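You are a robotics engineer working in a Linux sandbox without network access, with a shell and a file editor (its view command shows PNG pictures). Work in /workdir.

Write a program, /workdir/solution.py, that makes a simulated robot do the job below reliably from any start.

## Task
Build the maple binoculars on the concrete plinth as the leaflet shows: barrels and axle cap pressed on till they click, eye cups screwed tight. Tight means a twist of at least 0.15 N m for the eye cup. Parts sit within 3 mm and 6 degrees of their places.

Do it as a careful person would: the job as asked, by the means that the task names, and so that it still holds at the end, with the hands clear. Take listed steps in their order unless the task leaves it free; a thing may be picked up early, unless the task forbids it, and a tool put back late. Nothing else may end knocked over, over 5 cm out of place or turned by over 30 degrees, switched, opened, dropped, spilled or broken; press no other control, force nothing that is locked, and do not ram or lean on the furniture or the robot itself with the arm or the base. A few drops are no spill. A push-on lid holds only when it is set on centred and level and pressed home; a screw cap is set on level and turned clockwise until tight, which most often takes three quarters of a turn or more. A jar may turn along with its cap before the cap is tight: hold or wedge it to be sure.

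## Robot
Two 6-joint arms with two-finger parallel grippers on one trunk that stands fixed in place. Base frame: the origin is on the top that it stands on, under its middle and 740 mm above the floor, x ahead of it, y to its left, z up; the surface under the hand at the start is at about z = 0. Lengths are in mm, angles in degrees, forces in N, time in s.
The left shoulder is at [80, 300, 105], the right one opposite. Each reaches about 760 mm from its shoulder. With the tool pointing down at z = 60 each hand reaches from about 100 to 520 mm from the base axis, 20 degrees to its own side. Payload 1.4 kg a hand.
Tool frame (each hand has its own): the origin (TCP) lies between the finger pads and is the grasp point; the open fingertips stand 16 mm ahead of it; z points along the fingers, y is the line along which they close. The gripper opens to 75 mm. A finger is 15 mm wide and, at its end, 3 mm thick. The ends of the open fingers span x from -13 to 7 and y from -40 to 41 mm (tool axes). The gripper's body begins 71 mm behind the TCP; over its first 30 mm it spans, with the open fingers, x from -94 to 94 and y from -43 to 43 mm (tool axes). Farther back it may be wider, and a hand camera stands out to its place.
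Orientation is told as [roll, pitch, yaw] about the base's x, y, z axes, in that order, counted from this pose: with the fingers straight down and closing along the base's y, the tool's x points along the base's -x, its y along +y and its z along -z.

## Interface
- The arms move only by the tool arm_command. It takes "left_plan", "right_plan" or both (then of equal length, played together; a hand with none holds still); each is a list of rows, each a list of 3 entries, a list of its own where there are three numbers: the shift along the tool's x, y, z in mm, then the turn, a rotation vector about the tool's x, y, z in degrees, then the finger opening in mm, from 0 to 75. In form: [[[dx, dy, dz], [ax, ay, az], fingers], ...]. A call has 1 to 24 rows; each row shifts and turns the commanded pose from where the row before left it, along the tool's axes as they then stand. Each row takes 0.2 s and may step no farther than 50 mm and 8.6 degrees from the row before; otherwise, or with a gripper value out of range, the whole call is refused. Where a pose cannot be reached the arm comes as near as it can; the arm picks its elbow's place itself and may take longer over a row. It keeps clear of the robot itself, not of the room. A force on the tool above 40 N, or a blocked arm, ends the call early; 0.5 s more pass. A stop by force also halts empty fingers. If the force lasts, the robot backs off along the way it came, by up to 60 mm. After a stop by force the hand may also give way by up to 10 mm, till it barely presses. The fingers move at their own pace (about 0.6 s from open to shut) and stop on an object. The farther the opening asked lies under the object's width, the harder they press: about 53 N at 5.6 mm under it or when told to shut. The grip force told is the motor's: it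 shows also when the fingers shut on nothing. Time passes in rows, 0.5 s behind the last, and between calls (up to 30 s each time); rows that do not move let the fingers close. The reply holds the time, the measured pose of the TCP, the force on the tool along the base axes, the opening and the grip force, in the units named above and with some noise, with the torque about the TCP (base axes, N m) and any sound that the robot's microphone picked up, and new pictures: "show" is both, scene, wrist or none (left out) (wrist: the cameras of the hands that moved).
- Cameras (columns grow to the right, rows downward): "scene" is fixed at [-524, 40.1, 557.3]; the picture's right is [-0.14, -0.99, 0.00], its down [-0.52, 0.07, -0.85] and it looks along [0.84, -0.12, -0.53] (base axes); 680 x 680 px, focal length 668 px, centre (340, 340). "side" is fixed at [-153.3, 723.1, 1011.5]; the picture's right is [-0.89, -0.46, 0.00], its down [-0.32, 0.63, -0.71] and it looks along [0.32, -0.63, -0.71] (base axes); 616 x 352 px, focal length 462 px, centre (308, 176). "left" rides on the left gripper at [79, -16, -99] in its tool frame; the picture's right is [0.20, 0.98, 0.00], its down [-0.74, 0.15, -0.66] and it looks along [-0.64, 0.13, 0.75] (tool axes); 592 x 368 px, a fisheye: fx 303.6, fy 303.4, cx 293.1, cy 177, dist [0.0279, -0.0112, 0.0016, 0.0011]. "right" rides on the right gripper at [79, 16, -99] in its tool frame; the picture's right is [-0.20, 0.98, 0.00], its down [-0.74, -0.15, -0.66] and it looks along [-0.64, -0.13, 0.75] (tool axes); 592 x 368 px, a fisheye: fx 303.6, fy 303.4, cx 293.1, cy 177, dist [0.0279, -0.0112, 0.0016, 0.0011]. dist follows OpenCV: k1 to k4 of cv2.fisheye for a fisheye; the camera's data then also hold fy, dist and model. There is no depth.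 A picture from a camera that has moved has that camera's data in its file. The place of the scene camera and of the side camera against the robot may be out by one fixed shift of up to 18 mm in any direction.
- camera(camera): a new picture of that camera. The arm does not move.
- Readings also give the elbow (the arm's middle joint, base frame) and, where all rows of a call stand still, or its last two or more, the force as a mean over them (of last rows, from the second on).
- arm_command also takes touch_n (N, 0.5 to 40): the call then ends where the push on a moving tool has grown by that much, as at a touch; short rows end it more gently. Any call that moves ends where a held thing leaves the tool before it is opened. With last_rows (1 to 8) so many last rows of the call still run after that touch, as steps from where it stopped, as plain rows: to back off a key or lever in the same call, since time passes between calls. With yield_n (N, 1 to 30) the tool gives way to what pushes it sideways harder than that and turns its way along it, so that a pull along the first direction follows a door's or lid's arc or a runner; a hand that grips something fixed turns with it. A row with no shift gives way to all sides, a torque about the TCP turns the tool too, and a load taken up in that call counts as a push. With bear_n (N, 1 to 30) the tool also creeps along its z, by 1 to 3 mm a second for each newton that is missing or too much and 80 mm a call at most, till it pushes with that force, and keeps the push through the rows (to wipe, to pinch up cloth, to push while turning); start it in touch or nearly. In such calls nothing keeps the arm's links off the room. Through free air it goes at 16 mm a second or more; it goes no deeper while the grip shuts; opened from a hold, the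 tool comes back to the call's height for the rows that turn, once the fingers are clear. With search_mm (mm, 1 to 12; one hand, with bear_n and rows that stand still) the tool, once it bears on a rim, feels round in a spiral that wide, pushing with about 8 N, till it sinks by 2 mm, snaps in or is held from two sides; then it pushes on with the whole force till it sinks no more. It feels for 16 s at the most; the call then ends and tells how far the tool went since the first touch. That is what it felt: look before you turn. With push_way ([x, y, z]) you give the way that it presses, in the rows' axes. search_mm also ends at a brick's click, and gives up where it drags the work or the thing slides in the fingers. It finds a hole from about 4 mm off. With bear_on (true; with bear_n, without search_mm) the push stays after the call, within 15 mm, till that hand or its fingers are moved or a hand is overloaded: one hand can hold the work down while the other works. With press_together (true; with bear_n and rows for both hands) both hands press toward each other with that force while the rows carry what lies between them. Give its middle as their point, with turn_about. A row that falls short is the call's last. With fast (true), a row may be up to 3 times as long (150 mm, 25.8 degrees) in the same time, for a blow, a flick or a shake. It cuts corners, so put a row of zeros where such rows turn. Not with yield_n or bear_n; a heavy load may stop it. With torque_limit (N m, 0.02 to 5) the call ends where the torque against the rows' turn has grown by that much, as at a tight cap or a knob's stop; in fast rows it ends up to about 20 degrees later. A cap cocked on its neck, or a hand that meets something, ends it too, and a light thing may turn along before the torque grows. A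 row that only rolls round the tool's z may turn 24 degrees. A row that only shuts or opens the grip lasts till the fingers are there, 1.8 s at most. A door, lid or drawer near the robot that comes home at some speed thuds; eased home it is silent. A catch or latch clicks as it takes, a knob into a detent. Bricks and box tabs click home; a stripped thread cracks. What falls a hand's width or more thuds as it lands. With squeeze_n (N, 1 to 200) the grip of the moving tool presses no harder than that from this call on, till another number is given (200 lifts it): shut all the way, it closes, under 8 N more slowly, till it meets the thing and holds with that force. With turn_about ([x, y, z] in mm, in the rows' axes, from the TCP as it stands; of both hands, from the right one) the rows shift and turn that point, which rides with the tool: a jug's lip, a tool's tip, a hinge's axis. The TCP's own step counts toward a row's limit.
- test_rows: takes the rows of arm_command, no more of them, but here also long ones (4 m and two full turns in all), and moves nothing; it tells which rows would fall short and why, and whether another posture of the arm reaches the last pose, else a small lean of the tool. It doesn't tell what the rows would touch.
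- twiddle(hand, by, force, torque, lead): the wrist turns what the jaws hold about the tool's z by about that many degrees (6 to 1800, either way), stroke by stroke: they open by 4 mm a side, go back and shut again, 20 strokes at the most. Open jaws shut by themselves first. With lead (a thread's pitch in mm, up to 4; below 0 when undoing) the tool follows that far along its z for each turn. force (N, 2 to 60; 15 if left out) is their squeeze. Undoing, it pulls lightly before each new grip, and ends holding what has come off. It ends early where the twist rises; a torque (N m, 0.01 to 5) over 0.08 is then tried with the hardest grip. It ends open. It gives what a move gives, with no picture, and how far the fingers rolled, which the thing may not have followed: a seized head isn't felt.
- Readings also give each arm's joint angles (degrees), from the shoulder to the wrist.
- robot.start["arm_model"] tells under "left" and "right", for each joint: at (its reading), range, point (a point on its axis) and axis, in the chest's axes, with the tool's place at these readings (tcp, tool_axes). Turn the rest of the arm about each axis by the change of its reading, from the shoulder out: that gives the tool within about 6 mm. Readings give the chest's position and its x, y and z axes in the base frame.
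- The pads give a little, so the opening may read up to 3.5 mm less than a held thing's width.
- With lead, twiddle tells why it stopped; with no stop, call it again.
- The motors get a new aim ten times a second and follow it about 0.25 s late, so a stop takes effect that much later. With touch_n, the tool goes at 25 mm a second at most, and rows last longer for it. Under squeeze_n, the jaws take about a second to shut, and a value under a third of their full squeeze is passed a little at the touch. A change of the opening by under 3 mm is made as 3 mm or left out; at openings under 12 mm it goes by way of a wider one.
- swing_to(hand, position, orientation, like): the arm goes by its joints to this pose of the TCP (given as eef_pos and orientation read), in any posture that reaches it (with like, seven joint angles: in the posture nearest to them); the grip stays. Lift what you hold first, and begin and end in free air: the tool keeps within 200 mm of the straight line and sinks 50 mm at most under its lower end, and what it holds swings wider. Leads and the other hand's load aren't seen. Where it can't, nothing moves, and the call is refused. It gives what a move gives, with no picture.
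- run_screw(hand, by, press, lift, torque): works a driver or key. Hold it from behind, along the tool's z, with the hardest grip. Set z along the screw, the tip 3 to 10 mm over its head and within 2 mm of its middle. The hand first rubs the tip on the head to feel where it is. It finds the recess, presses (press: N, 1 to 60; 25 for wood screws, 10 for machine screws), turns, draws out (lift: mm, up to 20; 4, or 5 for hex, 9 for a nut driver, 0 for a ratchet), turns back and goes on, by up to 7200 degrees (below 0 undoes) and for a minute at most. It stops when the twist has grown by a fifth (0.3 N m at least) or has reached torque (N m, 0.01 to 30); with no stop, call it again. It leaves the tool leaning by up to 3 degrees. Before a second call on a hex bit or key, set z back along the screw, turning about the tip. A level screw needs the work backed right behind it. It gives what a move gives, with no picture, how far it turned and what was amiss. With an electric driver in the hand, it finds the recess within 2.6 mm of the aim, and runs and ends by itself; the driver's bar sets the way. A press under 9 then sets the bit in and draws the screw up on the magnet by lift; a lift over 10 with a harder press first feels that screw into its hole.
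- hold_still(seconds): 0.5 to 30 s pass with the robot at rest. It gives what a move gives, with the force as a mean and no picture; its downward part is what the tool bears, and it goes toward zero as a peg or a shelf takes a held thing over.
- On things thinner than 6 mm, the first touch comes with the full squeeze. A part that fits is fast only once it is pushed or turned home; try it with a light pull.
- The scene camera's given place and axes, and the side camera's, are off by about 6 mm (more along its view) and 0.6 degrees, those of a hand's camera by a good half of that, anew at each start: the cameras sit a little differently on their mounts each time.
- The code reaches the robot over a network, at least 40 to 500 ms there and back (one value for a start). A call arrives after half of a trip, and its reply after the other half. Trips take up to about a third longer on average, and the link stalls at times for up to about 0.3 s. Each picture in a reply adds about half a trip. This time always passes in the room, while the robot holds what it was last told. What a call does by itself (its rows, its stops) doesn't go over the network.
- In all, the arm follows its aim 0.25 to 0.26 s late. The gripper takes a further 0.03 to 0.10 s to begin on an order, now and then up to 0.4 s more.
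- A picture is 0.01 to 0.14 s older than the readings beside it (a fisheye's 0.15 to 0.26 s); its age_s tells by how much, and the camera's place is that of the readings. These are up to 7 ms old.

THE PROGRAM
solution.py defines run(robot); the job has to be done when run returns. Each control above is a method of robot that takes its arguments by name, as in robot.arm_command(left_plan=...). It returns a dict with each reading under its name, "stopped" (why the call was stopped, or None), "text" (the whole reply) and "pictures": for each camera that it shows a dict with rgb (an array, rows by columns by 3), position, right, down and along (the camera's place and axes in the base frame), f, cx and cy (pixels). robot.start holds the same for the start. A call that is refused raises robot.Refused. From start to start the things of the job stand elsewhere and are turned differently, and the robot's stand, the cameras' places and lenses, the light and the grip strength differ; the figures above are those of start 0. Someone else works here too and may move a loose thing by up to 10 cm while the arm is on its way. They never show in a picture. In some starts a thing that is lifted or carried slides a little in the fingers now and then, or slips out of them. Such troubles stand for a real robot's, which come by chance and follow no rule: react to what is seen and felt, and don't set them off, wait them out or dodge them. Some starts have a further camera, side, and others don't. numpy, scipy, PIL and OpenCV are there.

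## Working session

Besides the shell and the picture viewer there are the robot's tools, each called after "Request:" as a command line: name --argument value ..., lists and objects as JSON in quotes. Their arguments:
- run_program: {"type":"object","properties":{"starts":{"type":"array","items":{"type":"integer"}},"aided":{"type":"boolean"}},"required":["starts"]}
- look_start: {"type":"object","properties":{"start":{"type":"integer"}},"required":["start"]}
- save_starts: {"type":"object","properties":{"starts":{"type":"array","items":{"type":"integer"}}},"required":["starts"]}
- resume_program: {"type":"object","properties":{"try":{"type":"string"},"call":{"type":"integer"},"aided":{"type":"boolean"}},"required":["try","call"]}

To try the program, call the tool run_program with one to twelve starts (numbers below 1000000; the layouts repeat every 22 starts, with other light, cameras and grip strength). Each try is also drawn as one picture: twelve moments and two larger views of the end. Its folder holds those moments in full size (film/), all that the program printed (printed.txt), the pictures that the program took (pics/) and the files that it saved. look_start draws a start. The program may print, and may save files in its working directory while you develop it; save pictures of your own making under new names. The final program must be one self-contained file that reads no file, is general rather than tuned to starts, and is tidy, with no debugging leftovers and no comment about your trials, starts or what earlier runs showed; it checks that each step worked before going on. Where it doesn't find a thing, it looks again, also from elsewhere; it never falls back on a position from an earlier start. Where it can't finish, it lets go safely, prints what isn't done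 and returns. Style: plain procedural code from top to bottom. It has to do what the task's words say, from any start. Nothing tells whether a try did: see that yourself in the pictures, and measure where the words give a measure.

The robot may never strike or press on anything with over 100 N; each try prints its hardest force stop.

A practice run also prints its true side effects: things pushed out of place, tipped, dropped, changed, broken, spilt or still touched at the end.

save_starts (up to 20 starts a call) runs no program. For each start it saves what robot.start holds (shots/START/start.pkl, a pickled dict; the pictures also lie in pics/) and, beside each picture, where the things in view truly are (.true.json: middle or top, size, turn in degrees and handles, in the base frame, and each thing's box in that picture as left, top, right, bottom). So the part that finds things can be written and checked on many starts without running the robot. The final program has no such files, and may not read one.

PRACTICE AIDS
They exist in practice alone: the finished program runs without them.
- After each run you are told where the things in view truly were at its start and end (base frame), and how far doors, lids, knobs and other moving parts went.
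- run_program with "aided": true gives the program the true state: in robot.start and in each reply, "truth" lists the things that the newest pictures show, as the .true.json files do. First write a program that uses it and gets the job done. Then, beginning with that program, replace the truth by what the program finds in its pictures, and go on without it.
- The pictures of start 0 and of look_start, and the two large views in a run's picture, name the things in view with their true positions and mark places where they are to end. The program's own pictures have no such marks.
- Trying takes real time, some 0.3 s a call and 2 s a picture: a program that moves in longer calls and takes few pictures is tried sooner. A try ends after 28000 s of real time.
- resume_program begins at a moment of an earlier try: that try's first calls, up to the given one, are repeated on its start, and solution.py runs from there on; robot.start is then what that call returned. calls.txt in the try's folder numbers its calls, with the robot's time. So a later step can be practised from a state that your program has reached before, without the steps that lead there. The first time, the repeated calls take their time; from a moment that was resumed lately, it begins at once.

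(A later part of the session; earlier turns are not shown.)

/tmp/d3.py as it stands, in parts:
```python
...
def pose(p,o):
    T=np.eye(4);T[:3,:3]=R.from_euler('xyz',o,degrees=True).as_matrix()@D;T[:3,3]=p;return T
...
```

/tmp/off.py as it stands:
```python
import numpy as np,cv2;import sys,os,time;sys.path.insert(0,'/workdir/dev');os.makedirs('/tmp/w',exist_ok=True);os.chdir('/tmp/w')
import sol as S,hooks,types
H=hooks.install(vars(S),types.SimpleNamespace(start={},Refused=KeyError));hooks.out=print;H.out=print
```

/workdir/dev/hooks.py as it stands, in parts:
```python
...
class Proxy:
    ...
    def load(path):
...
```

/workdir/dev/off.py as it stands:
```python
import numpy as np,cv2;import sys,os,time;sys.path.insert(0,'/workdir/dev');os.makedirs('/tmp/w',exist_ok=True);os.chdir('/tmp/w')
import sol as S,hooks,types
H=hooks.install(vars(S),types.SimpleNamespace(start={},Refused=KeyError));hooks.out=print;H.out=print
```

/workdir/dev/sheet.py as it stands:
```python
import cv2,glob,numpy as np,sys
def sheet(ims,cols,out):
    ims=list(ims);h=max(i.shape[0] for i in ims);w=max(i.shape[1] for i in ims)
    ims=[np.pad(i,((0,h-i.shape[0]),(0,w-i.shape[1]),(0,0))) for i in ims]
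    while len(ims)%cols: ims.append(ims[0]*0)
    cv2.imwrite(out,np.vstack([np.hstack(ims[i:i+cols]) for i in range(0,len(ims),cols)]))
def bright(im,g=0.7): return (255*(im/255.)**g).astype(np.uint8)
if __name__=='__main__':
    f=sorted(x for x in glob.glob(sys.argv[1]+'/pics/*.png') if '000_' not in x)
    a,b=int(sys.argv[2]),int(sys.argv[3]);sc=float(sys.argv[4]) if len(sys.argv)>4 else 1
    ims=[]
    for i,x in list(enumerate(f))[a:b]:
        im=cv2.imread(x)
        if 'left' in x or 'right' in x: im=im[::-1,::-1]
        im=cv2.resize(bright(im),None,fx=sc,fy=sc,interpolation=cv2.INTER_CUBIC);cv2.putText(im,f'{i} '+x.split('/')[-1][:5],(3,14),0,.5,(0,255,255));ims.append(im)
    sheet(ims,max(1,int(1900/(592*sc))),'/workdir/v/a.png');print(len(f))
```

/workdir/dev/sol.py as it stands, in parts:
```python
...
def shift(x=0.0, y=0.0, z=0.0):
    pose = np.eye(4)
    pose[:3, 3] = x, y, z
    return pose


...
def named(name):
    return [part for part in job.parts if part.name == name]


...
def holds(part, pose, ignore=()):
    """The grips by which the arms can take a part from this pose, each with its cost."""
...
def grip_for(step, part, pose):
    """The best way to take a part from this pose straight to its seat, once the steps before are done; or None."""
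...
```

```bash
cd /workdir && for r in 038_start34 040_start56; do echo == $r; ls runs/$r | tr '\n' ' '; ls runs/$r/st | tr '\n' ' '; grep -n -i "eye cup" runs/$r/log.txt | cut -c1-220 | head -40; done; cat dev/hooks.py | head -150
```

```text
== 038_start34
calls.txt film film.png inch.pkl log.pkl log.txt printed.txt solution.py st 0038_move_nearer.pkl 0038_push_along.pkl 0053_move_nearer.pkl 0053_pick.pkl 0076_move_nearer.pkl 0076_pick.pkl 0103_move_nearer.pkl 0103_push_along.pkl 0169_carry_out.pkl 0169_pick.pkl 0179_put_on.pkl 0185_engage.pkl 0198_carry_out.pkl 0198_pick.pkl 0212_put_on.pkl 0219_engage.pkl 0229_carry_out.pkl 0229_pick.pkl 0242_put_on.pkl 0250_engage.pkl 0263_carry_out.pkl 0263_pick.pkl 0276_put_on.pkl 0284_engage.pkl 0299_carry_out.pkl 0299_pick.pkl 0311_put_on.pkl 0319_engage.pkl 0335_carry_out.pkl 0335_pick.pkl 0342_carry_out.pkl 0342_pick.pkl 0359_carry_out.pkl 0359_pick.pkl 0372_put_on.pkl 0380_engage.pkl 0396_carry_out.pkl 0396_pick.pkl 0415_put_on.pkl 0423_engage.pkl 0439_carry_out.pkl 0439_pick.pkl 0451_put_on.pkl 0460_engage.pkl 0469_carry_out.pkl 0469_pick.pkl 0490_carry_out.pkl 0490_pick.pkl 0507_put_on.pkl 0517_engage.pkl 0535_carry_out.pkl 0535_pick.pkl 0549_put_on.pkl 0557_engage.pkl 0583_carry_out.pkl 0583_pick.pkl 0593_put_on.pkl 0599_engage.pkl 0611_carry_out.pkl 0611_pick.pkl 0622_put_on.pkl 0629_engage.pkl 0642_carry_out.pkl 0642_pick.pkl 0656_put_on.pkl 0662_engage.pkl 0679_carry_out.pkl 0679_pick.pkl 0690_put_on.pkl 0696_engage.pkl 0718_carry_out.pkl 0718_pick.pkl 0730_put_on.pkl 0736_engage.pkl 0753_carry_out.pkl 0753_pick.pkl 0767_put_on.pkl 0774_engage.pkl 0781_screw_tight.pkl 0901_carry_out.pkl 0901_pick.pkl 0914_put_on.pkl 0921_engage.pkl 0939_screw_tight.pkl 1057_end.pkl 11:[33]  search ['axle cap', 'eye cup']
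22:    15 eye cup [ 155.45 -178.96   -0.02] slant 0.0 yaw 0 
23:    17 eye cup [ 738.17 -227.61   -0.02] slant 0.0 yaw 0 
72:[103] move_nearer eye cup
81:[103]  push_along eye cup [ 740.96 -227.47]
87:[116] search ['eye cup']
544:[753] carry_out === 15 eye cup cpu 58 real 1803
545:[753]  pick right eye cup15 at [ 160. -178.] slant 0 w 31 cost 5.5 tilt 25 q [ 39. -26. 147.  55. -25. -80.] -> [ 348. -192.  180.] slant 0 q [22. -4. 91. 69.  3.  7.]
551:[767]  put_on eye cup
556:[774]   engage eye cup
616:[901] carry_out -> PLACED eye cup [ 0.03 -1.06 -0.12  0.  ] slant 0.9
617:[901] carry_out === 16 eye cup cpu 64 real 2582
618:[901]  pick right eye cup17 at [ 674. -228.] slant 0 w 31 cost 8.5 tilt 49 q [  0.  58.  52.  32. -32. -33.] -> [ 393. -238.  180.] slant 0 q [ 16. -19. 113.  38.  13.  12.]
624:[914]  put_on eye cup
629:[921]   engage eye cup
695:[1055] carry_out -> PLACED eye cup [ 0.03  0.33 -0.92  0.  ] slant 0.1
== 040_start56
calls.txt film film.png inch.pkl log.pkl log.txt ov pics printed.txt solution.py st 0041_move_nearer.pkl 0041_push_along.pkl 0056_move_nearer.pkl 0056_pick.pkl 0085_move_nearer.pkl 0085_pick.pkl 0114_move_nearer.pkl 0114_push_along.pkl 0128_carry_out.pkl 0128_pick.pkl 0139_put_on.pkl 0147_engage.pkl 0157_carry_out.pkl 0157_pick.pkl 0170_put_on.pkl 0178_engage.pkl 0201_carry_out.pkl 0201_pick.pkl 0215_put_on.pkl 0224_engage.pkl 0234_carry_out.pkl 0234_pick.pkl 0246_put_on.pkl 0254_engage.pkl 0263_carry_out.pkl 0263_pick.pkl 0274_put_on.pkl 0281_engage.pkl 0297_carry_out.pkl 0297_pick.pkl 0314_carry_out.pkl 0314_pick.pkl 0326_put_on.pkl 0336_engage.pkl 0352_carry_out.pkl 0352_pick.pkl 0373_carry_out.pkl 0373_pick.pkl 0383_put_on.pkl 0392_engage.pkl 0411_carry_out.pkl 0411_pick.pkl 0424_put_on.pkl 0432_engage.pkl 0445_carry_out.pkl 0445_pick.pkl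 0467_carry_out.pkl 0467_pick.pkl 0480_put_on.pkl 0487_engage.pkl 0499_carry_out.pkl 0499_pick.pkl 0514_put_on.pkl 0521_engage.pkl 0533_carry_out.pkl 0533_pick.pkl 0545_put_on.pkl 0551_engage.pkl 0589_carry_out.pkl 0589_pick.pkl 0603_put_on.pkl 0609_engage.pkl 0627_carry_out.pkl 0627_pick.pkl 0641_put_on.pkl 0649_engage.pkl 0679_carry_out.pkl 0679_pick.pkl 0691_put_on.pkl 0700_engage.pkl 0715_carry_out.pkl 0715_pick.pkl 0728_put_on.pkl 0734_carry_out.pkl 0734_pick.pkl 0745_put_on.pkl 0753_engage.pkl 0808_carry_out.pkl 0808_pick.pkl 0820_put_on.pkl 0828_engage.pkl 0903_screw_tight.pkl 1033_carry_out.pkl 1033_pick.pkl 1062_carry_out.pkl 1062_pick.pkl 1073_put_on.pkl 1080_engage.pkl 1095_screw_tight.pkl 1229_end.pkl 12:[33]  search ['axle cap', 'eye cup']
23:    15 eye cup [ 154.43 -176.2    -0.02] slant 0.0 yaw -0 
24:    16 eye cup [ 737.15 -225.43   -0.02] slant 0.0 yaw 0 
73:[114] move_nearer eye cup
76:[114]  push_along eye cup [ 737.04 -221.66]
82:[126] search ['eye cup']
585:[808] carry_out === 15 eye cup cpu 63 real 1867
586:[808]  pick right eye cup15 at [ 156. -175.] slant 0 w 31 cost 5.5 tilt 25 q [ 41. -26. 147.  55. -25. -78.] -> [ 342. -188.  180.] slant 0 q [23. -4. 91. 68.  3.  7.]
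592:[820]  put_on eye cup
598:[828]   engage eye cup
709:[1033] carry_out -> PLACED eye cup [ 0.08 -0.97 -0.61  0.  ] slant 0.5
710:[1033] carry_out === 16 eye cup cpu 73 real 2819
712:[1033]  pick right eye cup16 at [ 667. -222.] slant 0 w 31 cost 12.3 tilt 44 q [  2.  61.  43.  42. -29. -34.] -> [ 276. -544.    0.] slant 0 q [-33.   6. 128.  31.  42.  66.]
722:[1062] carry_out === 16 eye cup cpu 74 real 2869
723:[1062]  pick right eye cup16 at [ 276. -536.] slant 0 w 31 cost 4.9 tilt 25 q [-43.   5. 123.  35.  18.  45.] -> [ 388. -233.  180.] slant 0 q [14.  3. 84. 69.  7. 17.]
729:[1073]  put_on eye cup
734:[1080]   engage eye cup
799:[1227] carry_out -> PLACED eye cup [ 0.02 -0.28 -0.47  0.  ] slant 0.3
"""Development hooks: wraps functions of the solution's namespace for logging. Not part of the final program."""
import sys,pickle,time,json,os,traceback;sys.path.insert(0,'/workdir/dev')
from dv import *
import types,builtins
class Budget(BaseException): pass
class NS:
    def __init__(s,g): s.__dict__=g
def out(*a): print(*a,file=open('log.txt','a'))
class Proxy:
    def __init__(s,robot): s._r=robot;s.start=robot.start;s.n=0;s.pics=0;s.clock=robot.start.get('clock',0);s.last=robot.start;s.rgb=None;s.notes=[];s.truth=None
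    def __getattr__(s,name):
        f=getattr(s._r,name)
        if name=='Refused': return f
        def call(**kw):
            s.n+=1
            try: r=f(**kw)
            except Exception as e: out('   #%d %s REFUSED %s'%(s.n,name,e));s.notes.append('#%d refused %s'%(s.n,str(e)[:80]));raise
            pickle.dump((s.n,name,kw,{k:v for k,v in r.items() if k!='pictures'}),open('log.pkl','ab'))
            if 'clock' in r: s.clock=r['clock'];s.last=r
            if name=='camera': s.pics+=1;s.pic=list(r['pictures'].values())[0];s.rgb=s.pic['rgb'];s.truth=r.get('truth')
            ex=[l for l in r['text'].split('\n') if l and not l.startswith(('left_','right_','clock','chest','right joints','left joints','picture','Picture','truth','stops so far'))]
            if name not in('camera',) and (ex or r['stopped']):
                t='#%d %s %s'%(s.n,r['stopped'] or '',' | '.join(ex)[:300]);out('   !!',t)
                if ('leant' in t or r['stopped']) and 'torque grew' not in t: s.notes.append(t[:70])
            return r
        return call
SKIP=('robot','mishaps')
def install(g,robot,save=True,trace=()):
    S=NS(g);P=Proxy(robot);t0=time.time();H=types.SimpleNamespace(S=S,P=P,tag='',looks=0,verbose=True,out=out,depth=0)
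    def say(*a): out('[%d]'%P.n+' '*H.depth,*a)
    H.say=say
    def snap(name):
        d={k:v for k,v in vars(S.job).items() if k not in SKIP}
        forms={id(v):k for k,v in list(S.SHAPES.items())+[(k,v) for k,v in g.items() if isinstance(v,types.SimpleNamespace) and hasattr(v,'layers')]}
        class Pk(pickle.Pickler):
            def persistent_id(s,o): return forms.get(id(o))
        os.makedirs('st',exist_ok=True);Pk(open(f'st/{P.n:04d}_{name}.pkl','wb')).dump((P.n,d))
    H.snap=snap
    def load(path):
        class Un(pickle.Unpickler):
            def persistent_load(s,k): return S.SHAPES.get(k) or g[k]
        n,d=Un(open(glob.glob('/workdir/runs/'+path+'*')[0],'rb')).load();vars(S.job).clear();vars(S.job).update(d);S.job.robot=P;P.n=n;S.job.mishaps=(S.Trouble,P.Refused,ValueError,IndexError,TypeError)
        for t in S.job.fixtures+S.job.leaflet: t.built=True
        for t in S.job.steps: vars(t).setdefault('meant',None)
        if S.job.steps: vars(S.job).setdefault('base',S.job.steps[0].bed)
        for k,v in dict(tried=[],last_grip=np.eye(4),last_place=None,planned=[],heard='',missed=[]).items(): vars(S.job).setdefault(k,v)
        for a in S.job.arms.values():
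            a.balls=S.hand_balls(a.mount[:3,3]);vars(a).setdefault('rows',99);vars(a.view).setdefault('doubted',{})
            if hasattr(a,'lead') and len(a.lead)==4: a.aim=None;del a.lead
            if not hasattr(a,'lead'): a.lead=S.LEAD_MEAN.copy();a.lead_doubt=np.diag(S.LEAD_SPREAD.ravel()**2);a.sent=None if a.aim is None else S.chain(a.base,a.aim)[6];a.kick=np.array([S.KICK,S.KICK])
    H.load=load
    def resume():
        def miss(p):
            run,name=p.split('/st/');r=[x[3] for x in log(run) if x[0]<=int(name[:4]) and 'right_joint angles' in x[3]][-1]
            return sum(np.abs(np.subtract(r[k],robot.start[k])).sum() for k in('right_joint angles','left_joint angles'))
        p=min(open('/workdir/dev/resume.txt').read().split(),key=miss);out('resumed',p,miss(p));load(p);S.take_readings(robot.start)
    H.resume=resume
    look=g['look']
    def look2(arm,*a,**k):
        H.looks+=1
        if P.n>H.max_calls: raise Budget('dev calls')
        if save:
            pre=dict(arm=arm.name,strain=arm.strain,width=arm.width,errors={n:a_.error.copy() for n,a_ in S.job.arms.items()},doubt=S.job.doubt.astype(np.float32),call=P.n+1,
                     parts=[{**vars(p),'form':None,'holder':p.holder and p.holder.name} for p in S.job.parts],mounts={n:a_.mount for n,a_ in S.job.arms.items()})
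        h=S.held_by(arm);hp=h and h.pose
        v=look(arm,*a,**k)
        if save:
            os.makedirs('ov',exist_ok=True);pre['pic']={k:x for k,x in P.pic.items() if k!='rgb'};pre['png']=cv2.imencode('.png',P.rgb)[1];pre['truth']=P.truth
            pickle.dump(pre,open('ov/%04d.pkl'%P.n,'wb'))
            im=overlay(S,v,P.rgb,1.5);cv2.putText(im,'%d %s %s'%(P.n,arm.name,H.tag),(3,14),0,.5,(0,255,255));cv2.imwrite('ov/%04d.jpg'%P.n,im,[1,90])
        t=''
        if h:
            M=np.kron(np.eye(2),S.mount(arm)[:3,:3]);t='HELD lost'
            if h.number in v.seen: t='HELD %d%% step %s'%(100*v.seen[h.number].share,M@S.gap(hp,v.seen[h.number].pose))+(' SLID' if S.norm(S.gap(hp,h.pose))>1e-9 else '')
        if H.verbose: say('look',arm.name[0],len(S.job.parts),t,' '.join('%s%d:%.0f'%(q.name.split()[-1][:3],q.number,100*v.seen[q.number].share) for q in S.job.parts if q.number in v.seen and (q.built or q.number==0 or S.norm(v.seen[q.number].pose[:3,3])<200)))
        return v
    g['look']=look2
    def parts():
        for q in sorted(S.job.parts,key=lambda q:q.name): w=S.world_pose(q);out('   ',q.number,q.name,w[:3,3],'slant %.1f'%S.slant(w),'yaw %.0f'%S.heading(w[:,2 if S.slant(w)>45 else 0]),'built'*q.built)
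    H.parts=parts
    def wrap(name,before=None,after=None,snapshot=False):
        if name not in g: return
        f=g[name]
        def w(*a,**k):
            if snapshot: snap(name)
            if before: say(name,before(*a,**k))
            H.depth+=1
            try: r=f(*a,**k)
            finally: H.depth-=1
            if after: say(name,'->',after(r,*a,**k))
            return r
        g[name]=w
    H.wrap=wrap
    def rel(arm):
        p=S.held_by(arm);st=getattr(H,'step',None)
        if not p or not st: return ''
        pl,d=S.seat(st);e=S.gap(pl,S.world_pose(p));w=S.world_pose(p);A=cam_axes(arm,pl)
        return 'al/ac %s over-top %.1f over-seat %.1f tilt %s yaw %.1f F %s w %.1f'%(A@e[:2],e[2]-d,e[2],A@w[:2,2]/S.DEG,S.off_seat(p,st)[3],P.last[arm.name+'_force'],arm.width)
    def cam_axes(arm,pl):
        u=S.unit((pl-S.tool_pose(arm)@S.mount(arm))[:2,3]);return np.array([u,[-u[1],u[0]]])
    H.rel=rel
    def st(arm,step,*a,**k): H.step=step;H.tag=step.name;return step.name
    def pk(grip):
        arm,part=grip.arm,grip.part;H.tag='pick '+part.name;H.step=None;T=part.pose@grip.tool
        return '%s %s%d at %s slant %.0f w %.0f cost %.1f tilt %.0f q %s -> %s slant %.0f q %s'%(arm.name,part.name,part.number,part.pose[:2,3].round(),S.slant(part.pose),grip.width,grip.cost,-np.arcsin(T[2,0])/S.DEG,S.solve(S.true_base(arm),T).round(),grip.goal[:3,3].round(),S.slant(grip.goal),S.solve(S.true_base(arm),grip.goal@grip.tool).round())
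    wrap('pick',pk,lambda r,grip:'width %.1f in hand off plan %s'%(grip.arm.width,S.gap(S.inv(grip.tool),S.in_hand(grip.part))),True)
    wrap('move_nearer',lambda step,part:part.name,lambda r,step,part:'%s %s slant %.1f'%(r,part.pose[:3,3],S.slant(part.pose)),True)
    wrap('carry_out',lambda step:'=== %d %s cpu %.0f real %.0f'%(step.number,step.name,time.process_time(),time.time()-t0),lambda r,step:'PLACED %s %s slant %.1f'%(step.name,S.off_seat(step.part,step),S.slant(step.part.pose)) if r else '',True)
    wrap('push_along',lambda p:'%s %s'%(p.part.name,p.part.pose[:2,3]),lambda r,p:'F %s'%P.last[S.job.working.name+'_force'],True)
    H.push=lambda r:r and '%s cost %.0f tip %s track %s q %s tilt %.0f'%(r.arm.name,r.cost,((r.part.pose@r.tool@[.7,0,16,1])[:3]-r.part.pose[:3,3]).round(),r.track[:2].round(),S.solve(S.true_base(r.arm),r.part.pose@r.tool).round(),180-S.slant(r.part.pose@r.tool));wrap('best_push',None,lambda r,part:H.push(r));wrap('level_out',None,lambda r,arm,goal:rel(arm))
    wrap('best_move',None,lambda r,step,part:r and 'cost %.1f onward %.1f'%(r.cost,r.onward_cost))
    f_anchor=g['anchor']
    def anchor(arm):
        q=arm.told.copy();st=arm.strain.copy();f_anchor(arm)
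        if S.norm(arm.told-q)>.35: say('anchor moved',arm.told-q,'strain',st,'->',arm.strain)
    g['anchor']=anchor
    wrap('label_sign',None,lambda r,v:'%.1f'%r)
    wrap('screw_tight',lambda p:'',None,True);wrap('best_stroke',None,lambda r,p:'%s tilt %d yaws %s cost %.1f'%(r.arm.name,r.tilt,r.yaws[[0,-1]],r.cost))
    wrap('turn_through',None,lambda r,arm,p:'%s Tz %s w %.1f grip %s z %.2f'%(r,[x for n,x in H.tz if n>=P.n-H.since(arm)],arm.width,P.last[arm.name+'_grip_force'],[S.off_seat(s.part,s)[2] for s in S.job.steps if s.part][-1]))
    H.tz=[];f_cmd=g['command'];H.t0=0
    def command(arm,aims,*a,**k):
        if 'torque_limit' in k: H.tz=[]
        r=f_cmd(arm,aims,*a,**k);H.tz.append((P.n,r[arm.name+'_wrist_torque'][2]));return r
    g['command']=command;H.since=lambda arm:999
    wrap('find_on_guides',None,lambda r,arm,step,part:'%.2f %s'%(r,S.off_seat(part,step)));wrap('finish',lambda:'')
    wrap('search',lambda *a,**k:str(S.lacking()));wrap('set_aside',lambda a:'',None,True);wrap('survey',None,lambda r:(H.parts(),'')[1])
    H.budget=10;H.max_calls=2000
    def print2(*a):
        say('PRINT',*a);builtins.print(P.n,*a)
        if sys.exc_info()[1] is not None and not isinstance(sys.exc_info()[1],S.Trouble): out(traceback.format_exc())
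        if 'Trying again' in str(a[0]):
            H.budget-=1
            if H.budget==0: raise Budget('dev budget')
    g['print']=print2
    wrap('put_on',st,None,True)
    wrap('engage',st,lambda r,arm,*a,**k:rel(arm),True)
    wrap('line_up',None,lambda r,arm,step,spin,o:'PECK want %s got %s yaw %.2f %.2f'%(*[cam_axes(arm,S.seat(step)[0])@S.seat(step)[0][:2,:2]@x[:2] for x in(o,r)],o[3],r[3]))
    for n in('dip','slide_home','press'): wrap(n,None,lambda r,arm,*a,**k:rel(arm)+' %s'%(r or ''))
    f_settle=g['settle']
    def settle(arm,point,goal,weights,*a,**k):
        n=P.n;m0=S.gap(S.tool_pose(arm)@point,goal);r=f_settle(arm,point,goal,weights,*a,**k)
        say('settle %d steps'%(P.n-n),m0,'->',S.gap(S.tool_pose(arm)@point,goal),'%.1f'%r);return r
    g['settle']=settle
    f_inch=g['inch']
    def inch(arm,change,*a,**k):
        q=arm.read.copy();kk=arm.kick.copy();r=f_inch(arm,change,*a,**k)
        pickle.dump((P.n,H.tag,q,kk,change,arm.read-q,arm.lead.copy()),open('inch.pkl','ab'));return r
    g['inch']=inch
    f_amend=g['amend']
    def amend(arm,now,goal,weights):
```

```bash
cd /workdir && python3 - <<'E'
import json,glob
for f in sorted(glob.glob('shots/12/pics/*.true.json')):
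    d=json.load(open(f))
    L=d if isinstance(d,list) else d.get('things',d)
    print(f)
    for t in L:
        if 'cup' in str(t.get('name')) or 'plinth' in str(t.get('name')) or 'leaf' in str(t.get('name')): print('  ',t)
E
cat build.py
```

```text
shots/12/pics/000_left.true.json
   {'name': 'concrete plinth', 'centre': [365.0, -215.0, 16.0], 'size': [190.0, 91.0, 32.0], 'yaw': -45.0, 'tilt': 0, 'foot_top_z': [0.0, 32.0], 'box': [-59, 45, -22, 167]}
   {'name': 'eye cup', 'centre': [158.0, -176.0, 9.0], 'size': [31.0, 31.0, 18.0], 'yaw': -15.0, 'tilt': 0, 'foot_top_z': [0.0, 18.0]}
shots/12/pics/000_right.true.json
   {'name': 'concrete plinth', 'centre': [365.0, -215.0, 16.0], 'size': [190.0, 91.0, 32.0], 'yaw': -45.0, 'tilt': 0, 'foot_top_z': [0.0, 32.0], 'box': [253, -151, 552, 155]}
   {'name': 'eye cup', 'centre': [158.0, -176.0, 9.0], 'size': [31.0, 31.0, 18.0], 'yaw': -15.0, 'tilt': 0, 'foot_top_z': [0.0, 18.0]}
shots/12/pics/000_scene.true.json
   {'name': 'concrete plinth', 'centre': [365.0, -215.0, 16.0], 'size': [190.0, 91.0, 32.0], 'yaw': -45.0, 'tilt': 0, 'foot_top_z': [0.0, 32.0], 'box': [349, 395, 445, 466]}
   {'name': 'eye cup', 'centre': [158.0, -176.0, 9.0], 'size': [31.0, 31.0, 18.0], 'yaw': -15.0, 'tilt': 0, 'foot_top_z': [0.0, 18.0], 'box': [413, 480, 438, 503]}
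shots/12/pics/000_side.true.json
   {'name': 'concrete plinth', 'centre': [365.0, -215.0, 16.0], 'size': [190.0, 91.0, 32.0], 'yaw': -45.0, 'tilt': 0, 'foot_top_z': [0.0, 32.0], 'box': [301, 155, 348, 203]}
   {'name': 'eye cup', 'centre': [158.0, -176.0, 9.0], 'size': [31.0, 31.0, 18.0], 'yaw': -15.0, 'tilt': 0, 'foot_top_z': [0.0, 18.0], 'box': [316, 223, 324, 232]}
#!/usr/bin/env python3
# usage: build.py [devtail.py]  -> solution.py (and dev/sol.py without the tail)
import glob,sys
src=''.join(open(f).read() for f in sorted(glob.glob('/workdir/src/[0-9]*.py')))
open('/workdir/dev/sol.py','w').write(src)
if len(sys.argv)>1:
    if sys.argv[1]=='final': open('/workdir/solution.py','w').write(src)
    else: open('/workdir/solution.py','w').write(src+''.join('\n\n'+open(f).read() for f in sys.argv[1:]))
print(len(src.split('\n')),'lines')
```

```bash
cd /workdir && ls runs/051_start144/pics/*.png | tail -50 | xargs -n1 basename | tr '\n' ' '; cat /tmp/s1.py; cat /tmp/r1.py; sed -n 1015,1140p solution.py
```

```text
734_right.png 739_right.png 744_right.png 746_right.png 748_right.png 751_right.png 757_right.png 761_right.png 764_right.png 770_right.png 775_right.png 777_right.png 780_right.png 783_right.png 787_right.png 790_right.png 796_right.png 798_right.png 800_right.png 802_right.png 810_right.png 817_right.png 825_right.png 832_right.png 839_right.png 849_right.png 857_right.png 866_right.png 873_right.png 881_right.png 889_right.png 896_right.png 903_right.png 911_right.png 922_right.png 926_right.png 930_right.png 933_right.png 940_right.png 943_right.png 946_right.png 950_right.png 953_right.png 956_right.png 960_right.png 963_right.png 966_right.png 970_right.png 974_right.png 977_right.png import sys,glob,cv2,numpy as np;sys.path.insert(0,'/workdir/dev')
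from sheet import *
run,a,b,sc=sys.argv[1],int(sys.argv[2]),int(sys.argv[3]),float(sys.argv[4])
f=sorted([x for x in glob.glob('/workdir/runs/'+run+'/pics/*.png') if a<=int(x.split('/')[-1].split('_')[0])<=b],key=lambda x:int(x.split('/')[-1].split('_')[0]))
ims=[]
for x in f:
    im=cv2.resize(bright(cv2.imread(x)[::-1,::-1]),None,fx=sc,fy=sc,interpolation=cv2.INTER_AREA);cv2.putText(im,x.split('/')[-1][:6],(3,14),0,.5,(0,255,255));ims.append(im)
sheet(ims,max(1,int(1900/(592*sc))),'/tmp/a.png');print(len(f))
exec(open('/tmp/off.py').read())
np.set_printoptions(precision=1,suppress=True,linewidth=200)
H.load('049_start132/st/0413_move_nearer')
J=S.job;part=[p for p in S.named('lens') if not p.built][0];step=J.steps[3]
print(part.pose[:3,3],{n:(S.true_base(a)[:3,3],a.rest) for n,a in J.arms.items()})
def report():
  for arm in J.arms.values():
    for g in S.grips(arm,part,part.pose):
        T=part.pose@g.tools;q=S.solve(S.true_base(arm),T);m=S.slack(arm,q);ok=m>0
        c=S.hand_cost(arm,T,S.wide(g.width),ignore=[part])
        print(arm.name,'reachable',ok.sum(),'best slack',m.max(),'finite',np.isfinite(c).sum(),c.min())
        for i in np.argsort(-m)[:5]: print('   tilt',g.tilts[i],'q',q[i],'slack %.1f'%m[i],'clear',S.clearance(arm,np.nan_to_num(q[i:i+1]),S.wide(g.width),[part],False))
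report()
L=J.arms['left']
for az in(-40,-60,-80):
    L.rest=S.outlook(L,az,150,165,5);print('left parked at',az,'clear',S.clearance(L,L.rest[None],75));report()
    print(S.grip_for(step,part,part.pose), S.easing(step,part))
# ---------------------------------------------------------------- keeping clear

BOARD_WIDTH, BOARD_LENGTH, BOARD_LEAN = 422, 303, 30
BOARD = shape("grey", [solid(0, BOARD_LENGTH + 4, 1, x=(0, 30), y=BOARD_WIDTH / 2)])
STAND = shape("grey", [solid(0, 60, 1, x=(40, 192), y=BOARD_WIDTH / 2), solid(60, 200, 1, x=(120, 192), y=BOARD_WIDTH / 2)])
TABLE = Record(layers=[solid(-100, 0, 2000)])
POST = shape("grey", [solid(0, 40, 54), solid(40, 90, 44)])
POLE = shape("grey", [solid(0, 600, 30)])
ARM_BASE = shape("grey", [solid(0, 6, 5, x=(-45, 45), y=100), solid(6, 150, 50)])
KEEP_OUT = [solid(0, 60, 55, y=72), solid(60, 85, 44, y=72), solid(85, 165, 68)]  # the robot goes no nearer to an arm's base
OWN_CIRCLE = 165  # the room that an arm needs round its base, also beyond the table's edge
FIRST_WALLS = np.array([[1.0, 0, 370], [0, 1, 465], [0, -1, 465]])  # normal and distance; they hold till the table is mapped
TALLEST_PART = 78
ROOM = 14  # kept round the hand and what it carries on their way


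def fixture(form, pose):
    return Record(form=form, pose=pose, holder=None, built=True)


def held_by(arm):
    return next((part for part in job.parts if part.holder is arm), None)


def opened_balls(arm, opening):
    return arm.balls[:, :4] + np.outer(arm.balls[:, 4], [0, opening / 2, 0, 0])


def arm_balls(arm, joints, opening, laden=True):
    """Centres, radii, and the number of those that go with the hand, for an array of postures."""
    poses = chain(true_base(arm), joints)
    hand, part = opened_balls(arm, opening), held_by(arm)
    if part and laden:
        hand = np.vstack([hand, np.c_[apply(mount(arm) @ part.pose, part.form.balls[:, :3]), part.form.balls[:, 3]]])
    groups = [(6, hand)] + list(LINK_BALLS.items())
    return (np.concatenate([apply(poses[:, link], balls[:, :3]) for link, balls in groups], 1),
            np.concatenate([balls[:, 3] for _, balls in groups]), len(hand))


def clearance(arm, joints, opening, ignore=(), laden=True):
    """For each posture, the least room between the arm and all else; 40 stands for plenty."""
    centres, radii, in_hand = arm_balls(arm, joints, opening, laden)
    room = np.minimum(centres[..., 2] - radii + np.where(radii < 6, 8, 0), 40)
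    to_wall = (job.walls[:, 2] - centres[..., :2] @ job.walls[:, :2].T).min(-1)
    room = np.minimum(room, np.maximum(to_wall, OWN_CIRCLE - norm(centres[..., :2] - arm.base[:2, 3], axis=-1)) - radii)
    own = centres[:, :in_hand, None] - centres[:, None, in_hand:in_hand + len(LINK_BALLS[1]):2]
    room[:, :in_hand] = np.minimum(room[:, :in_hand], norm(own, axis=-1).min(-1) - radii[:in_hand] - 45)
    as_read = arm_balls(arm, joints - arm.error[ZERO], opening, False)
    bare = as_read[0][:, :as_read[2]] - arm.error[:3]
    allowed = np.min([distance_to(KEEP_OUT, bare - each.base[:3, 3]) for each in job.arms.values()]
                     + [distance_to(POST.layers, bare) - 8], 0)
    room[:, :as_read[2]] = np.minimum(room[:, :as_read[2]], allowed - radii[:as_read[2]])
    squares = (centres ** 2).sum(-1)
    for thing in job.parts + job.fixtures + job.leaflet + job.planned:
        if thing.holder or any(thing is other for other in ignore):
            continue
        middle = apply(thing.pose, thing.form.middle)
        near = squares - 2 * centres @ middle + middle @ middle < (thing.form.size + radii + 30) ** 2
        if thing.form is ARM_BASE and norm(thing.pose[:3, 3] - arm.base[:3, 3]) < 1:
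            near[:, in_hand:] = False
        if near.any():
            distance = distance_to(thing.form.layers, apply(inv(thing.pose), centres[near]))
            radius = radii[np.nonzero(near)[1]]
            room[near] = np.minimum(room[near], distance - radius - (0 if thing.built else np.minimum(radius / 2, 5)))
    other = other_arm(arm)
    far, far_radii, _ = arm_balls(other, other.rest[None], 75, False)
    far, far_radii, big = far[0, far_radii > 3], far_radii[far_radii > 3], radii > 3
    apart = np.sqrt(np.abs(squares[:, big, None] - 2 * centres[:, big] @ far.T + (far ** 2).sum(1))) - far_radii
    room[:, big] = np.minimum(room[:, big], apart.min(-1) - radii[big] - 40)
    return room.min(1)


def lowest(arm, joints):
    """For each posture, the height of the lowest point of the hand and what it carries."""
    centres, radii, in_hand = arm_balls(arm, joints, 75)
    return (centres[:, :in_hand, 2] - radii[:in_hand]).min(1)


def other_arm(arm):
    return next(other for other in job.arms.values() if other is not arm)


STRIDE = np.array([3.5, 3.5, 3.5, 6, 6, 7.5])  # degrees of each joint for a row


def between(start, end, pace=1.0):
    """The postures from start (left out) to end, at most pace strides apart."""
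    count = int(np.abs((end - start) / STRIDE).max() / pace) + 1
    return np.linspace(start, end, count + 1)[1:]


def route(arm, start, goal, opening):
    """Postures that lead from start to goal without touching anything, above the loose parts where the ends allow."""
    at_ends = clearance(arm, np.array([start, goal]), opening)
    floor = min(TALLEST_PART + 5, lowest(arm, np.array([start, goal])).min() - 5)

    def clear(a, b):
        for pace in (2, 0.35):
            path = between(a, b, pace)
            off_ends = [np.abs((path - end) / STRIDE).max(1) for end in (start, goal)]
            need = np.min([np.full(len(path), ROOM)] + [room - 2 + off for room, off in zip(at_ends, off_ends)], 0)
            if lowest(arm, path).min() < floor or (clearance(arm, path, opening) < need).any():
                return False
        return True

    if clear(start, goal):
        return [goal]
    leaving, arriving = [], []
    for scatter in (1, 2, 4, 7):
        share = job.random.uniform(-0.1, 1.1, (150, 1)).clip(0, 1)
        stops = start + share * (goal - start) + scatter * (
            job.random.normal(size=(150, 6)) * [3, 5, 5, 6, 5, 8] + [0, -5, 0, 0, 0, 0])
        stops = stops[(slack(arm, stops) > 4) & (lowest(arm, stops) > floor)]
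        stops = stops[clearance(arm, stops, opening) > ROOM + 5] if len(stops) else stops
        for stop in sorted(stops, key=lambda s: norm((s - start) / STRIDE) + norm((s - goal) / STRIDE))[:25]:
            from_start, to_goal = clear(start, stop), clear(stop, goal)
            if from_start and to_goal:
                return [stop, goal]
            leaving += [stop] * from_start
            arriving += [stop] * to_goal
        pairs = sorted(itertools.product(leaving, arriving), key=lambda pair: norm((pair[0] - pair[1]) / STRIDE))
        for first, second in pairs[:25]:
            if clear(first, second):
                return [first, second, goal]
    raise Trouble(f"the {arm.name} arm finds no free way")
```

```bash
cd /workdir && python3 /tmp/s1.py 051_start144 922 977 0.8
```

```text
16
```

```bash
cd /workdir && cat > /tmp/q1.py <<'E'
exec(open('/tmp/off.py').read())
np.set_printoptions(precision=1,suppress=True,linewidth=220)
H.verbose=False
for snap in ('040_start56/st/1033_carry_out','040_start56/st/0128_carry_out'):
    H.load(snap)
    J=S.job;step=J.steps[16]
    part=max([p for p in S.named('eye cup') if not p.built],key=lambda p:p.pose[0,3])
    J.tried=[]
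    print(snap,part.pose[:3,3],[l.pose[:3,3] for l in J.leaflet])
    P0=part.pose.copy()
    for y in (-180,-195,-210,-225,-240,-255):
        row=[]
        for x in (630,645,660,675,690,705):
            part.pose=S.shift(x,y)
            g=S.grip_for(step,part,part.pose)
            h=S.holds(part,part.pose)
            row.append('%5s/%5s'%('%.1f'%g.cost if g else '-', '%.1f'%min(w.cost.min() for w in h) if h else '-'))
        print(y,' '.join(row))
E
python3 /tmp/q1.py
```

```text
040_start56/st/1033_carry_out [ 667.3 -221.7   -0.1] [array([524., -56.,   0.]), array([524., -56.,   0.])]
-180   8.6/  4.8     -/    -     -/    -     -/    -     -/    -     -/    -
-195   7.6/  3.8  10.6/  5.3  19.4/ 11.2     -/    -     -/    -     -/    -
-210   7.2/  3.4   8.0/  4.2  11.9/  5.8     -/    -     -/    -     -/    -
-225   7.1/  3.3   7.4/  3.6   9.2/  4.6  13.5/  6.8     -/    -  17.1/  9.0
-240   7.1/  3.3   7.3/  3.5   7.9/  4.1  10.5/  5.1  11.7/  5.6  12.8/  6.2
-255   7.1/  3.3   7.3/  3.4   7.7/  3.9   9.6/  4.3  10.6/  4.9  12.2/  5.6
040_start56/st/0128_carry_out [ 662.9 -222.9   -0. ] [array([524., -56.,   0.]), array([524., -56.,   0.])]
-180   8.6/  4.8     -/    -     -/    -     -/    -     -/    -     -/    -
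-195   7.6/  3.8  10.6/  5.3  19.4/ 11.3     -/    -     -/    -     -/    -
-210   7.2/  3.4   8.0/  4.2  11.9/  5.8     -/    -     -/    -     -/    -
-225   7.1/  3.4   7.4/  3.6   9.2/  4.6  13.5/  6.8     -/    -  17.1/  9.0
-240   7.1/  3.4   7.3/  3.5   7.9/  4.1  10.5/  5.1  11.7/  5.6  12.8/  6.6
-255   7.1/  3.3   7.3/  3.5   7.7/  3.9   9.6/  4.3  10.7/  4.9  12.2/  5.9
```

View /tmp/a.png

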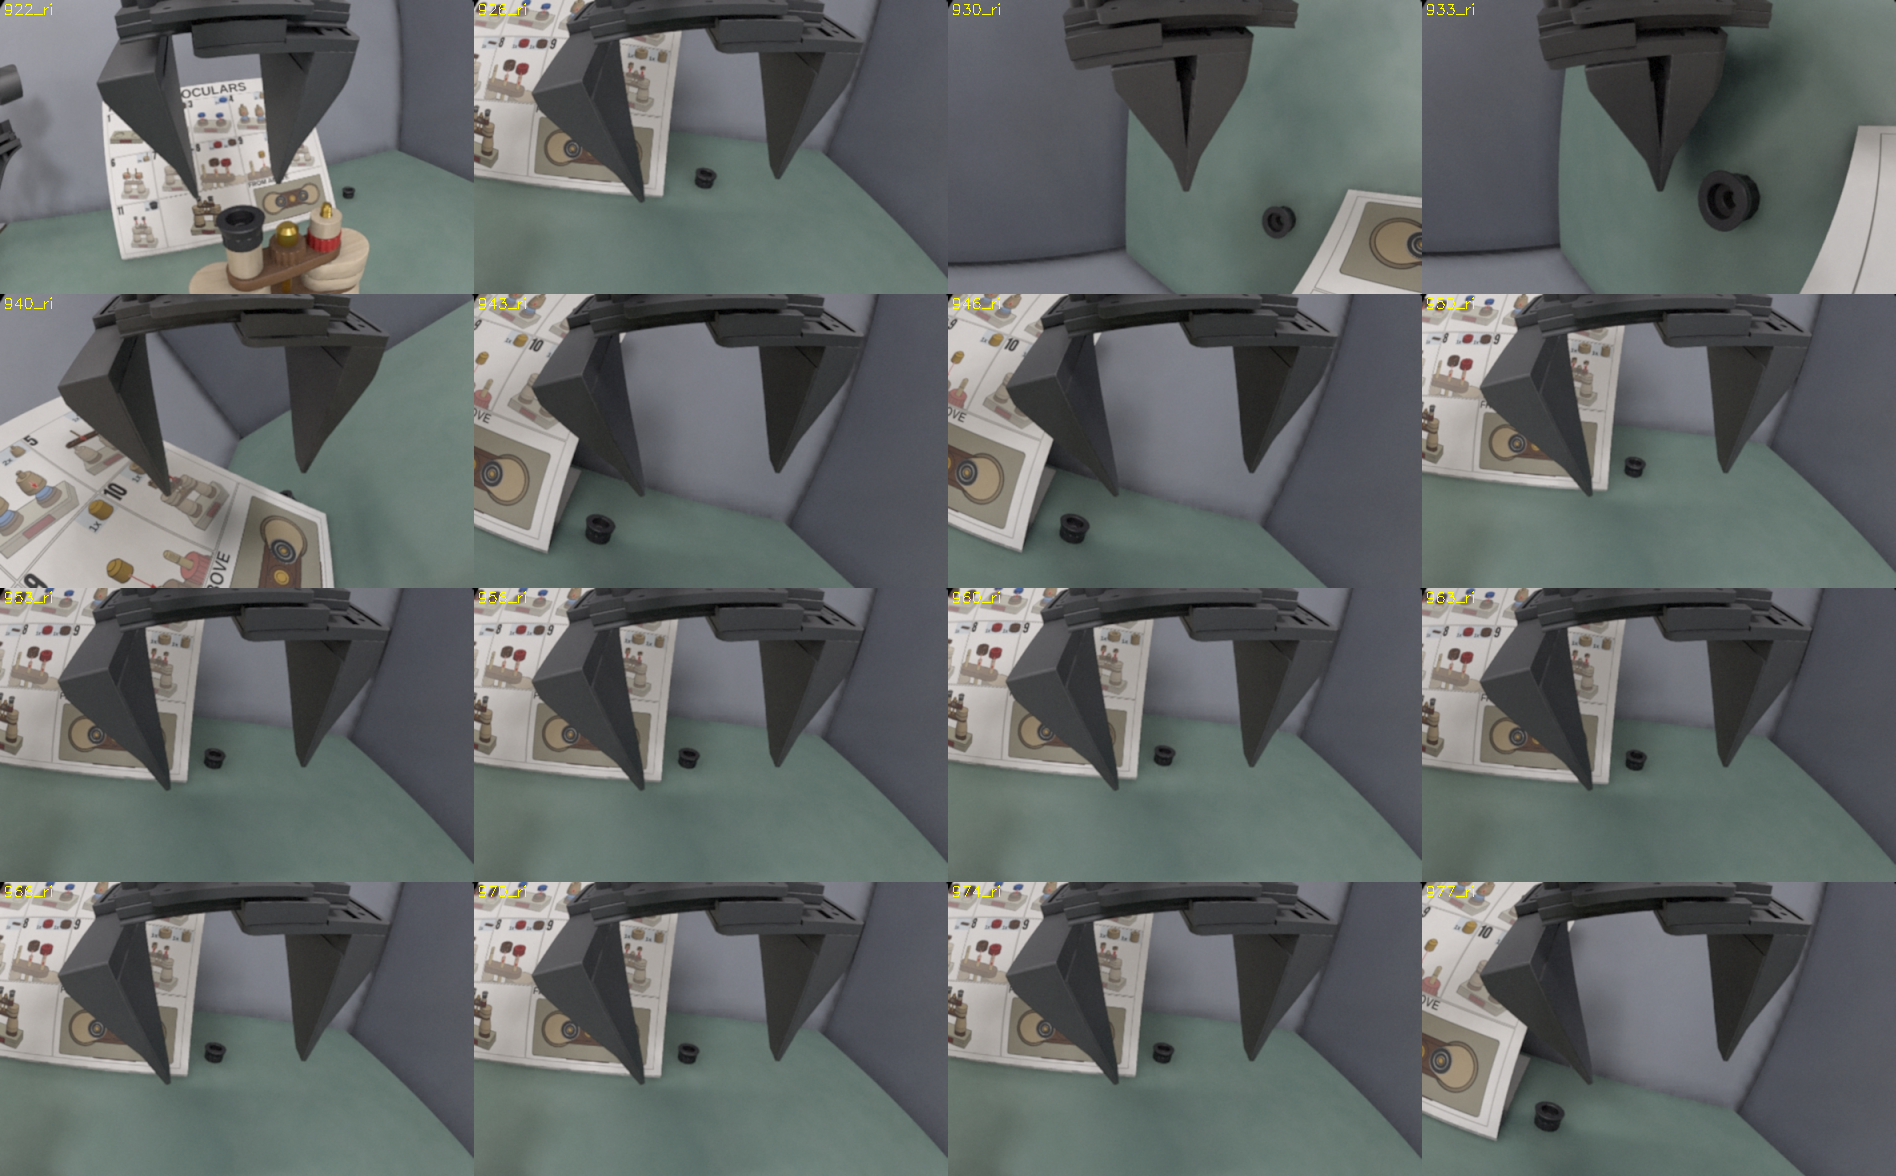

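```bash
cd /workdir && cat runs/051_start144/pics/926_right.json; cat > /tmp/q2.py <<'E'
import json,cv2,numpy as np
def ray(n,px):
    d=json.load(open(f'/workdir/runs/051_start144/pics/{n}_right.json'))
    K=np.array([[d['f'],0,d['cx']],[0,d.get('fy',d['f']),d['cy']],[0,0,1.]])
    u=cv2.fisheye.undistortPoints(np.array([[px]],float),K,np.array(d['dist']))[0,0]
    v=u[0]*np.array(d['right'])+u[1]*np.array(d['down'])+np.array(d['along']);p=np.array(d['position'])
    return p+v*(9-p[2])/v[2]
def px(x,y,c,r): return (591-(x-474*c)/.8,367-(y-294*r)/.8)
for n,a in ((926,(706,178,1,0)),(930,(1279,221,2,0)),(933,(1729,200,3,0)),(943,(600,528,1,1)),(950,(1634,467,3,1)),(977,(1549,1117,3,3))): print(n,ray(n,px(*a)).round())
E
python3 /tmp/q2.py; python3 /tmp/s1.py 051_start144 36 150 0.55; sed -n 1454,1620p solution.py
```

```text
{"position": [472.0, -341.5, 191.7], "right": [-0.4826, 0.8368, -0.2586], "down": [0.2815, 0.4278, 0.859], "along": [0.8294, 0.3416, -0.442], "f": 303.6, "cx": 293.1, "cy": 177.0, "fy": 303.4, "dist": [0.0279, -0.0112, 0.0016, 0.0011], "model": "fisheye", "age_s": 0.203}926 [ 738. -234.    9.]
930 [ 748. -223.    9.]
933 [ 748. -220.    9.]
943 [ 734. -207.    9.]
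950 [ 729. -210.    9.]
977 [ 732. -210.    9.]
24
# ---------------------------------------------------------------- looking round

def outlook(arm, azimuth, radius, z, tilt, aside=0, roll=0):
    """Postures with the hand at a place round the arm's base. Angles count towards the robot's middle."""
    inward = -np.sign(arm.base[1, 3])
    hand = turn(1, -np.asarray(tilt)) @ DOWN @ turn(0, inward * np.asarray(aside)) @ turn(2, inward * np.asarray(roll))
    hand[..., 0, 3], hand[..., 2, 3] = radius, z
    return solve(np.eye(4), turn(2, inward * np.asarray(azimuth)) @ hand)


def park(arm):
    """Draws the arm back over its own base."""
    rests = outlook(arm, np.array([0, 20, -20, -40]), 150, 165, 5)
    arm.rest = rests[np.argmax(np.minimum(clearance(arm, rests, 75), 20))]
    if np.abs(arm.rest - posture(arm)).max() > 3:
        travel(arm, arm.rest)


def draw_back(arm):
    """The first move, when nothing is known of the room: straight back towards the base."""
    arm.rest = np.r_[posture(arm)[0], outlook(arm, 0, 150, 165, 5)[1:]]
    free_move(arm, between(posture(arm), arm.rest))


def look_round(arm):
    """Pictures from close to the arm's base, turned every way so that its errors show. A wall may stand on its outer side."""
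    views = []
    for place in ((40, 190, 190, 20, 10, 15), (80, 200, 200, 25, -10, 10), (35, 215, 230, 35, 15, 40),
                  (20, 165, 170, 10, -15, -30), (-5, 210, 220, 30, 0, -20), (0, 170, 170, 10, 15, 55)):
        goal = outlook(arm, *place)
        if slack(arm, goal) > 2 and clearance(arm, goal[None], 75)[0] > 5:
            travel(arm, goal)
            views.append(look(arm, searching=True))
    park(arm)
    return views


def study(views):
    """Makes a new map of the parts from these pictures. Gives the length of the edges that agree with it."""
    for part in list(job.parts):
        forget(part)
    for view in views + views:
        read_view(view)
    return sum(fit.length for view in views for fit in view.seen.values())


def calibrate(arm, views):
    """Learns an arm's errors on a map of its own. The first picture sways the outcome, so several are tried."""
    outcomes = []
    for first in range(3):
        arm.error = ERROR_MEAN.copy()
        set_doubt(arm.slot, ERROR_SPREAD)
        outcomes.append((study(views[first:] + views[:first]), arm.error, job.doubt[arm.slot, arm.slot].copy()))
    for part in list(job.parts):
        forget(part)
    _, arm.error, doubt = max(outcomes, key=lambda outcome: outcome[0])
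    job.doubt[arm.slot, arm.slot] = 3 * doubt


def survey():
    """Learns each arm's errors, then makes one map from all the pictures."""
    views = []
    for arm in job.arms.values():
        draw_back(arm)
    for arm in job.arms.values():
        own = look_round(arm)
        calibrate(arm, own)
        views += own
    study(views)
    fixed = [new_view(picture, name) for name, picture in job.robot.start["pictures"].items() if name not in job.arms]
    map_table(views, fixed)
    find_leaflet(views)
    job.surveyed = True
    search(views + fixed)
    if "plinth" in lacking():
        raise Trouble("the plinth is not to be found")
    face_label(views)


def face_label(views):
    """Turns the plinth's axes so that the label is on its -y side, with more pictures if need be."""
    plinth = named("plinth")[0]
    for x, y in ((0, 90), (0, -90), (60, 60), (-60, -60), (60, -60), (-60, 60)):
        if abs(label_sign(views)) > 1.5:
            break
        views = views + look_over(np.exp(-norm(CELLS - apply(plinth.pose, np.array([x, y, 0])), axis=1) / 15))
    if abs(label_sign(views)) < 0.5:
        raise Trouble("the plinth's label is not to be seen")
    plinth.pose = plinth.pose @ turn(2, 0 if label_sign(views) > 0 else 180)


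def best_outlooks(weights, views):
    """Arms and free postures, away from these views, from which a picture shows most of the weighted cells well."""
    chosen = job.random.choice(len(CELLS), 200, p=weights / weights.sum())
    found = []
    for arm in job.arms.values():
        places = grid(np.arange(-75, 110, 15), np.arange(130, 660, 55), (125, 170, 230), (-15, 5, 25, 45), (0,), (-45, 0, 45))
        goals = outlook(arm, *places.T)
        goals = goals[slack(arm, goals) > 4]
        tools = tool_pose(arm, goals)
        gain = well_seen(arm.view, apply(inv(tools @ mount(arm)), CELLS[chosen])).sum(1)
        gain *= tools[:, 1, 3] * np.sign(arm.base[1, 3]) > -60
        for view in views:
            gain *= 1 - 0.7 * np.exp(-(norm((tools @ mount(arm) - view.pose)[:, :3, 3], axis=1) / 60) ** 2)
        gain /= 1 + np.abs((goals - posture(arm)) / STRIDE).max(1) / 60 + 0.5 * (arm is not job.working)
        order = np.argsort(-gain)[:400]
        order = order[(clearance(arm, goals[order], 75) > 25) & (lowest(arm, goals[order]) > TALLEST_PART + 15)][:4]
        found += [(gain[i], arm, goals[i]) for i in order]
    return [entry[1:] for entry in sorted(found, key=lambda entry: -entry[0])]


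def look_over(weights, views=()):
    """Takes a new picture of the weighted cells. Gives a list of that view, or an empty one if no arm gets there."""
    for arm, goal in best_outlooks(weights, views):
        try:
            take_over(arm)
            arm.opening = 75.0
            travel(arm, goal)
        except Trouble:
            continue
        return [look(arm, searching=True)]
    return []


def well_seen(view, seen):
    """How good a picture gives of points in the camera's axes, from 0 to 1."""
    pixels = project(view, seen)
    open_to = within(view, pixels, 25) & (sample(cv2.dilate(view.hand, np.ones((31, 31))), pixels) == 0)
    return open_to * np.clip((400 - norm(seen, axis=-1)) / 150, 0, 1)


def hints(view):
    """How strongly each cell is suggested by a patch of about the size and colour of a lacking part."""
    strength = np.zeros(len(CELLS))
    for patch in patches(view, lacking())[0]:
        spot = on_level(view, patch.pixel, 8)
        size = np.sqrt(patch.area / np.pi) * norm(spot - view.pose[:3, 3]) / view.focal[0]
        if any(SHAPES[name].colour == patch.colour and 0.35 < size / SHAPES[name].size < 1.3 for name in lacking()):
            strength += np.exp(-(norm(CELLS - spot, axis=1) / 25) ** 2)
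    return strength


def search(views, near=None, tries=25):
    """Looks where the pictures hint at a part or have not shown bare table, till no part is lacking."""
    interest = np.ones(len(CELLS)) if near is None else 0.01 + np.exp(-(norm(CELLS[:, :2] - near[:2], axis=1) / 120) ** 2)
    interest *= np.min([norm(CELLS - arm.base[:3, 3], axis=1) for arm in job.arms.values()], 0) < 760
    hinted = [(view, hints(view)) for view in views if lacking()]
    for view in views:
        interest *= np.where(bare_cells(view), 0.05 if view.arm else 0.3, 1)
    for _ in range(tries):
        if not lacking():
            return
        weights = (interest + 30 * sum(strength for _, strength in hinted)) * (free_room() > 15)
        sought = lacking()
        for view in look_over(weights, [old for old, _ in hinted]):
            left = np.where(bare_cells(view), 0.03, 1 - 0.7 * well_seen(view, apply(inv(view.pose), CELLS)))
            interest *= left
            hinted = [(old, strength * left * (lacking() == sought or hints(old) > 0.01)) for old, strength in hinted]
            hinted.append((view, 0.3 * left * hints(view)))


def take_over(arm):
    """Gets the other arm out of the way of this one."""
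    if job.working is not arm:
        park(other_arm(arm))
    job.working = arm
```

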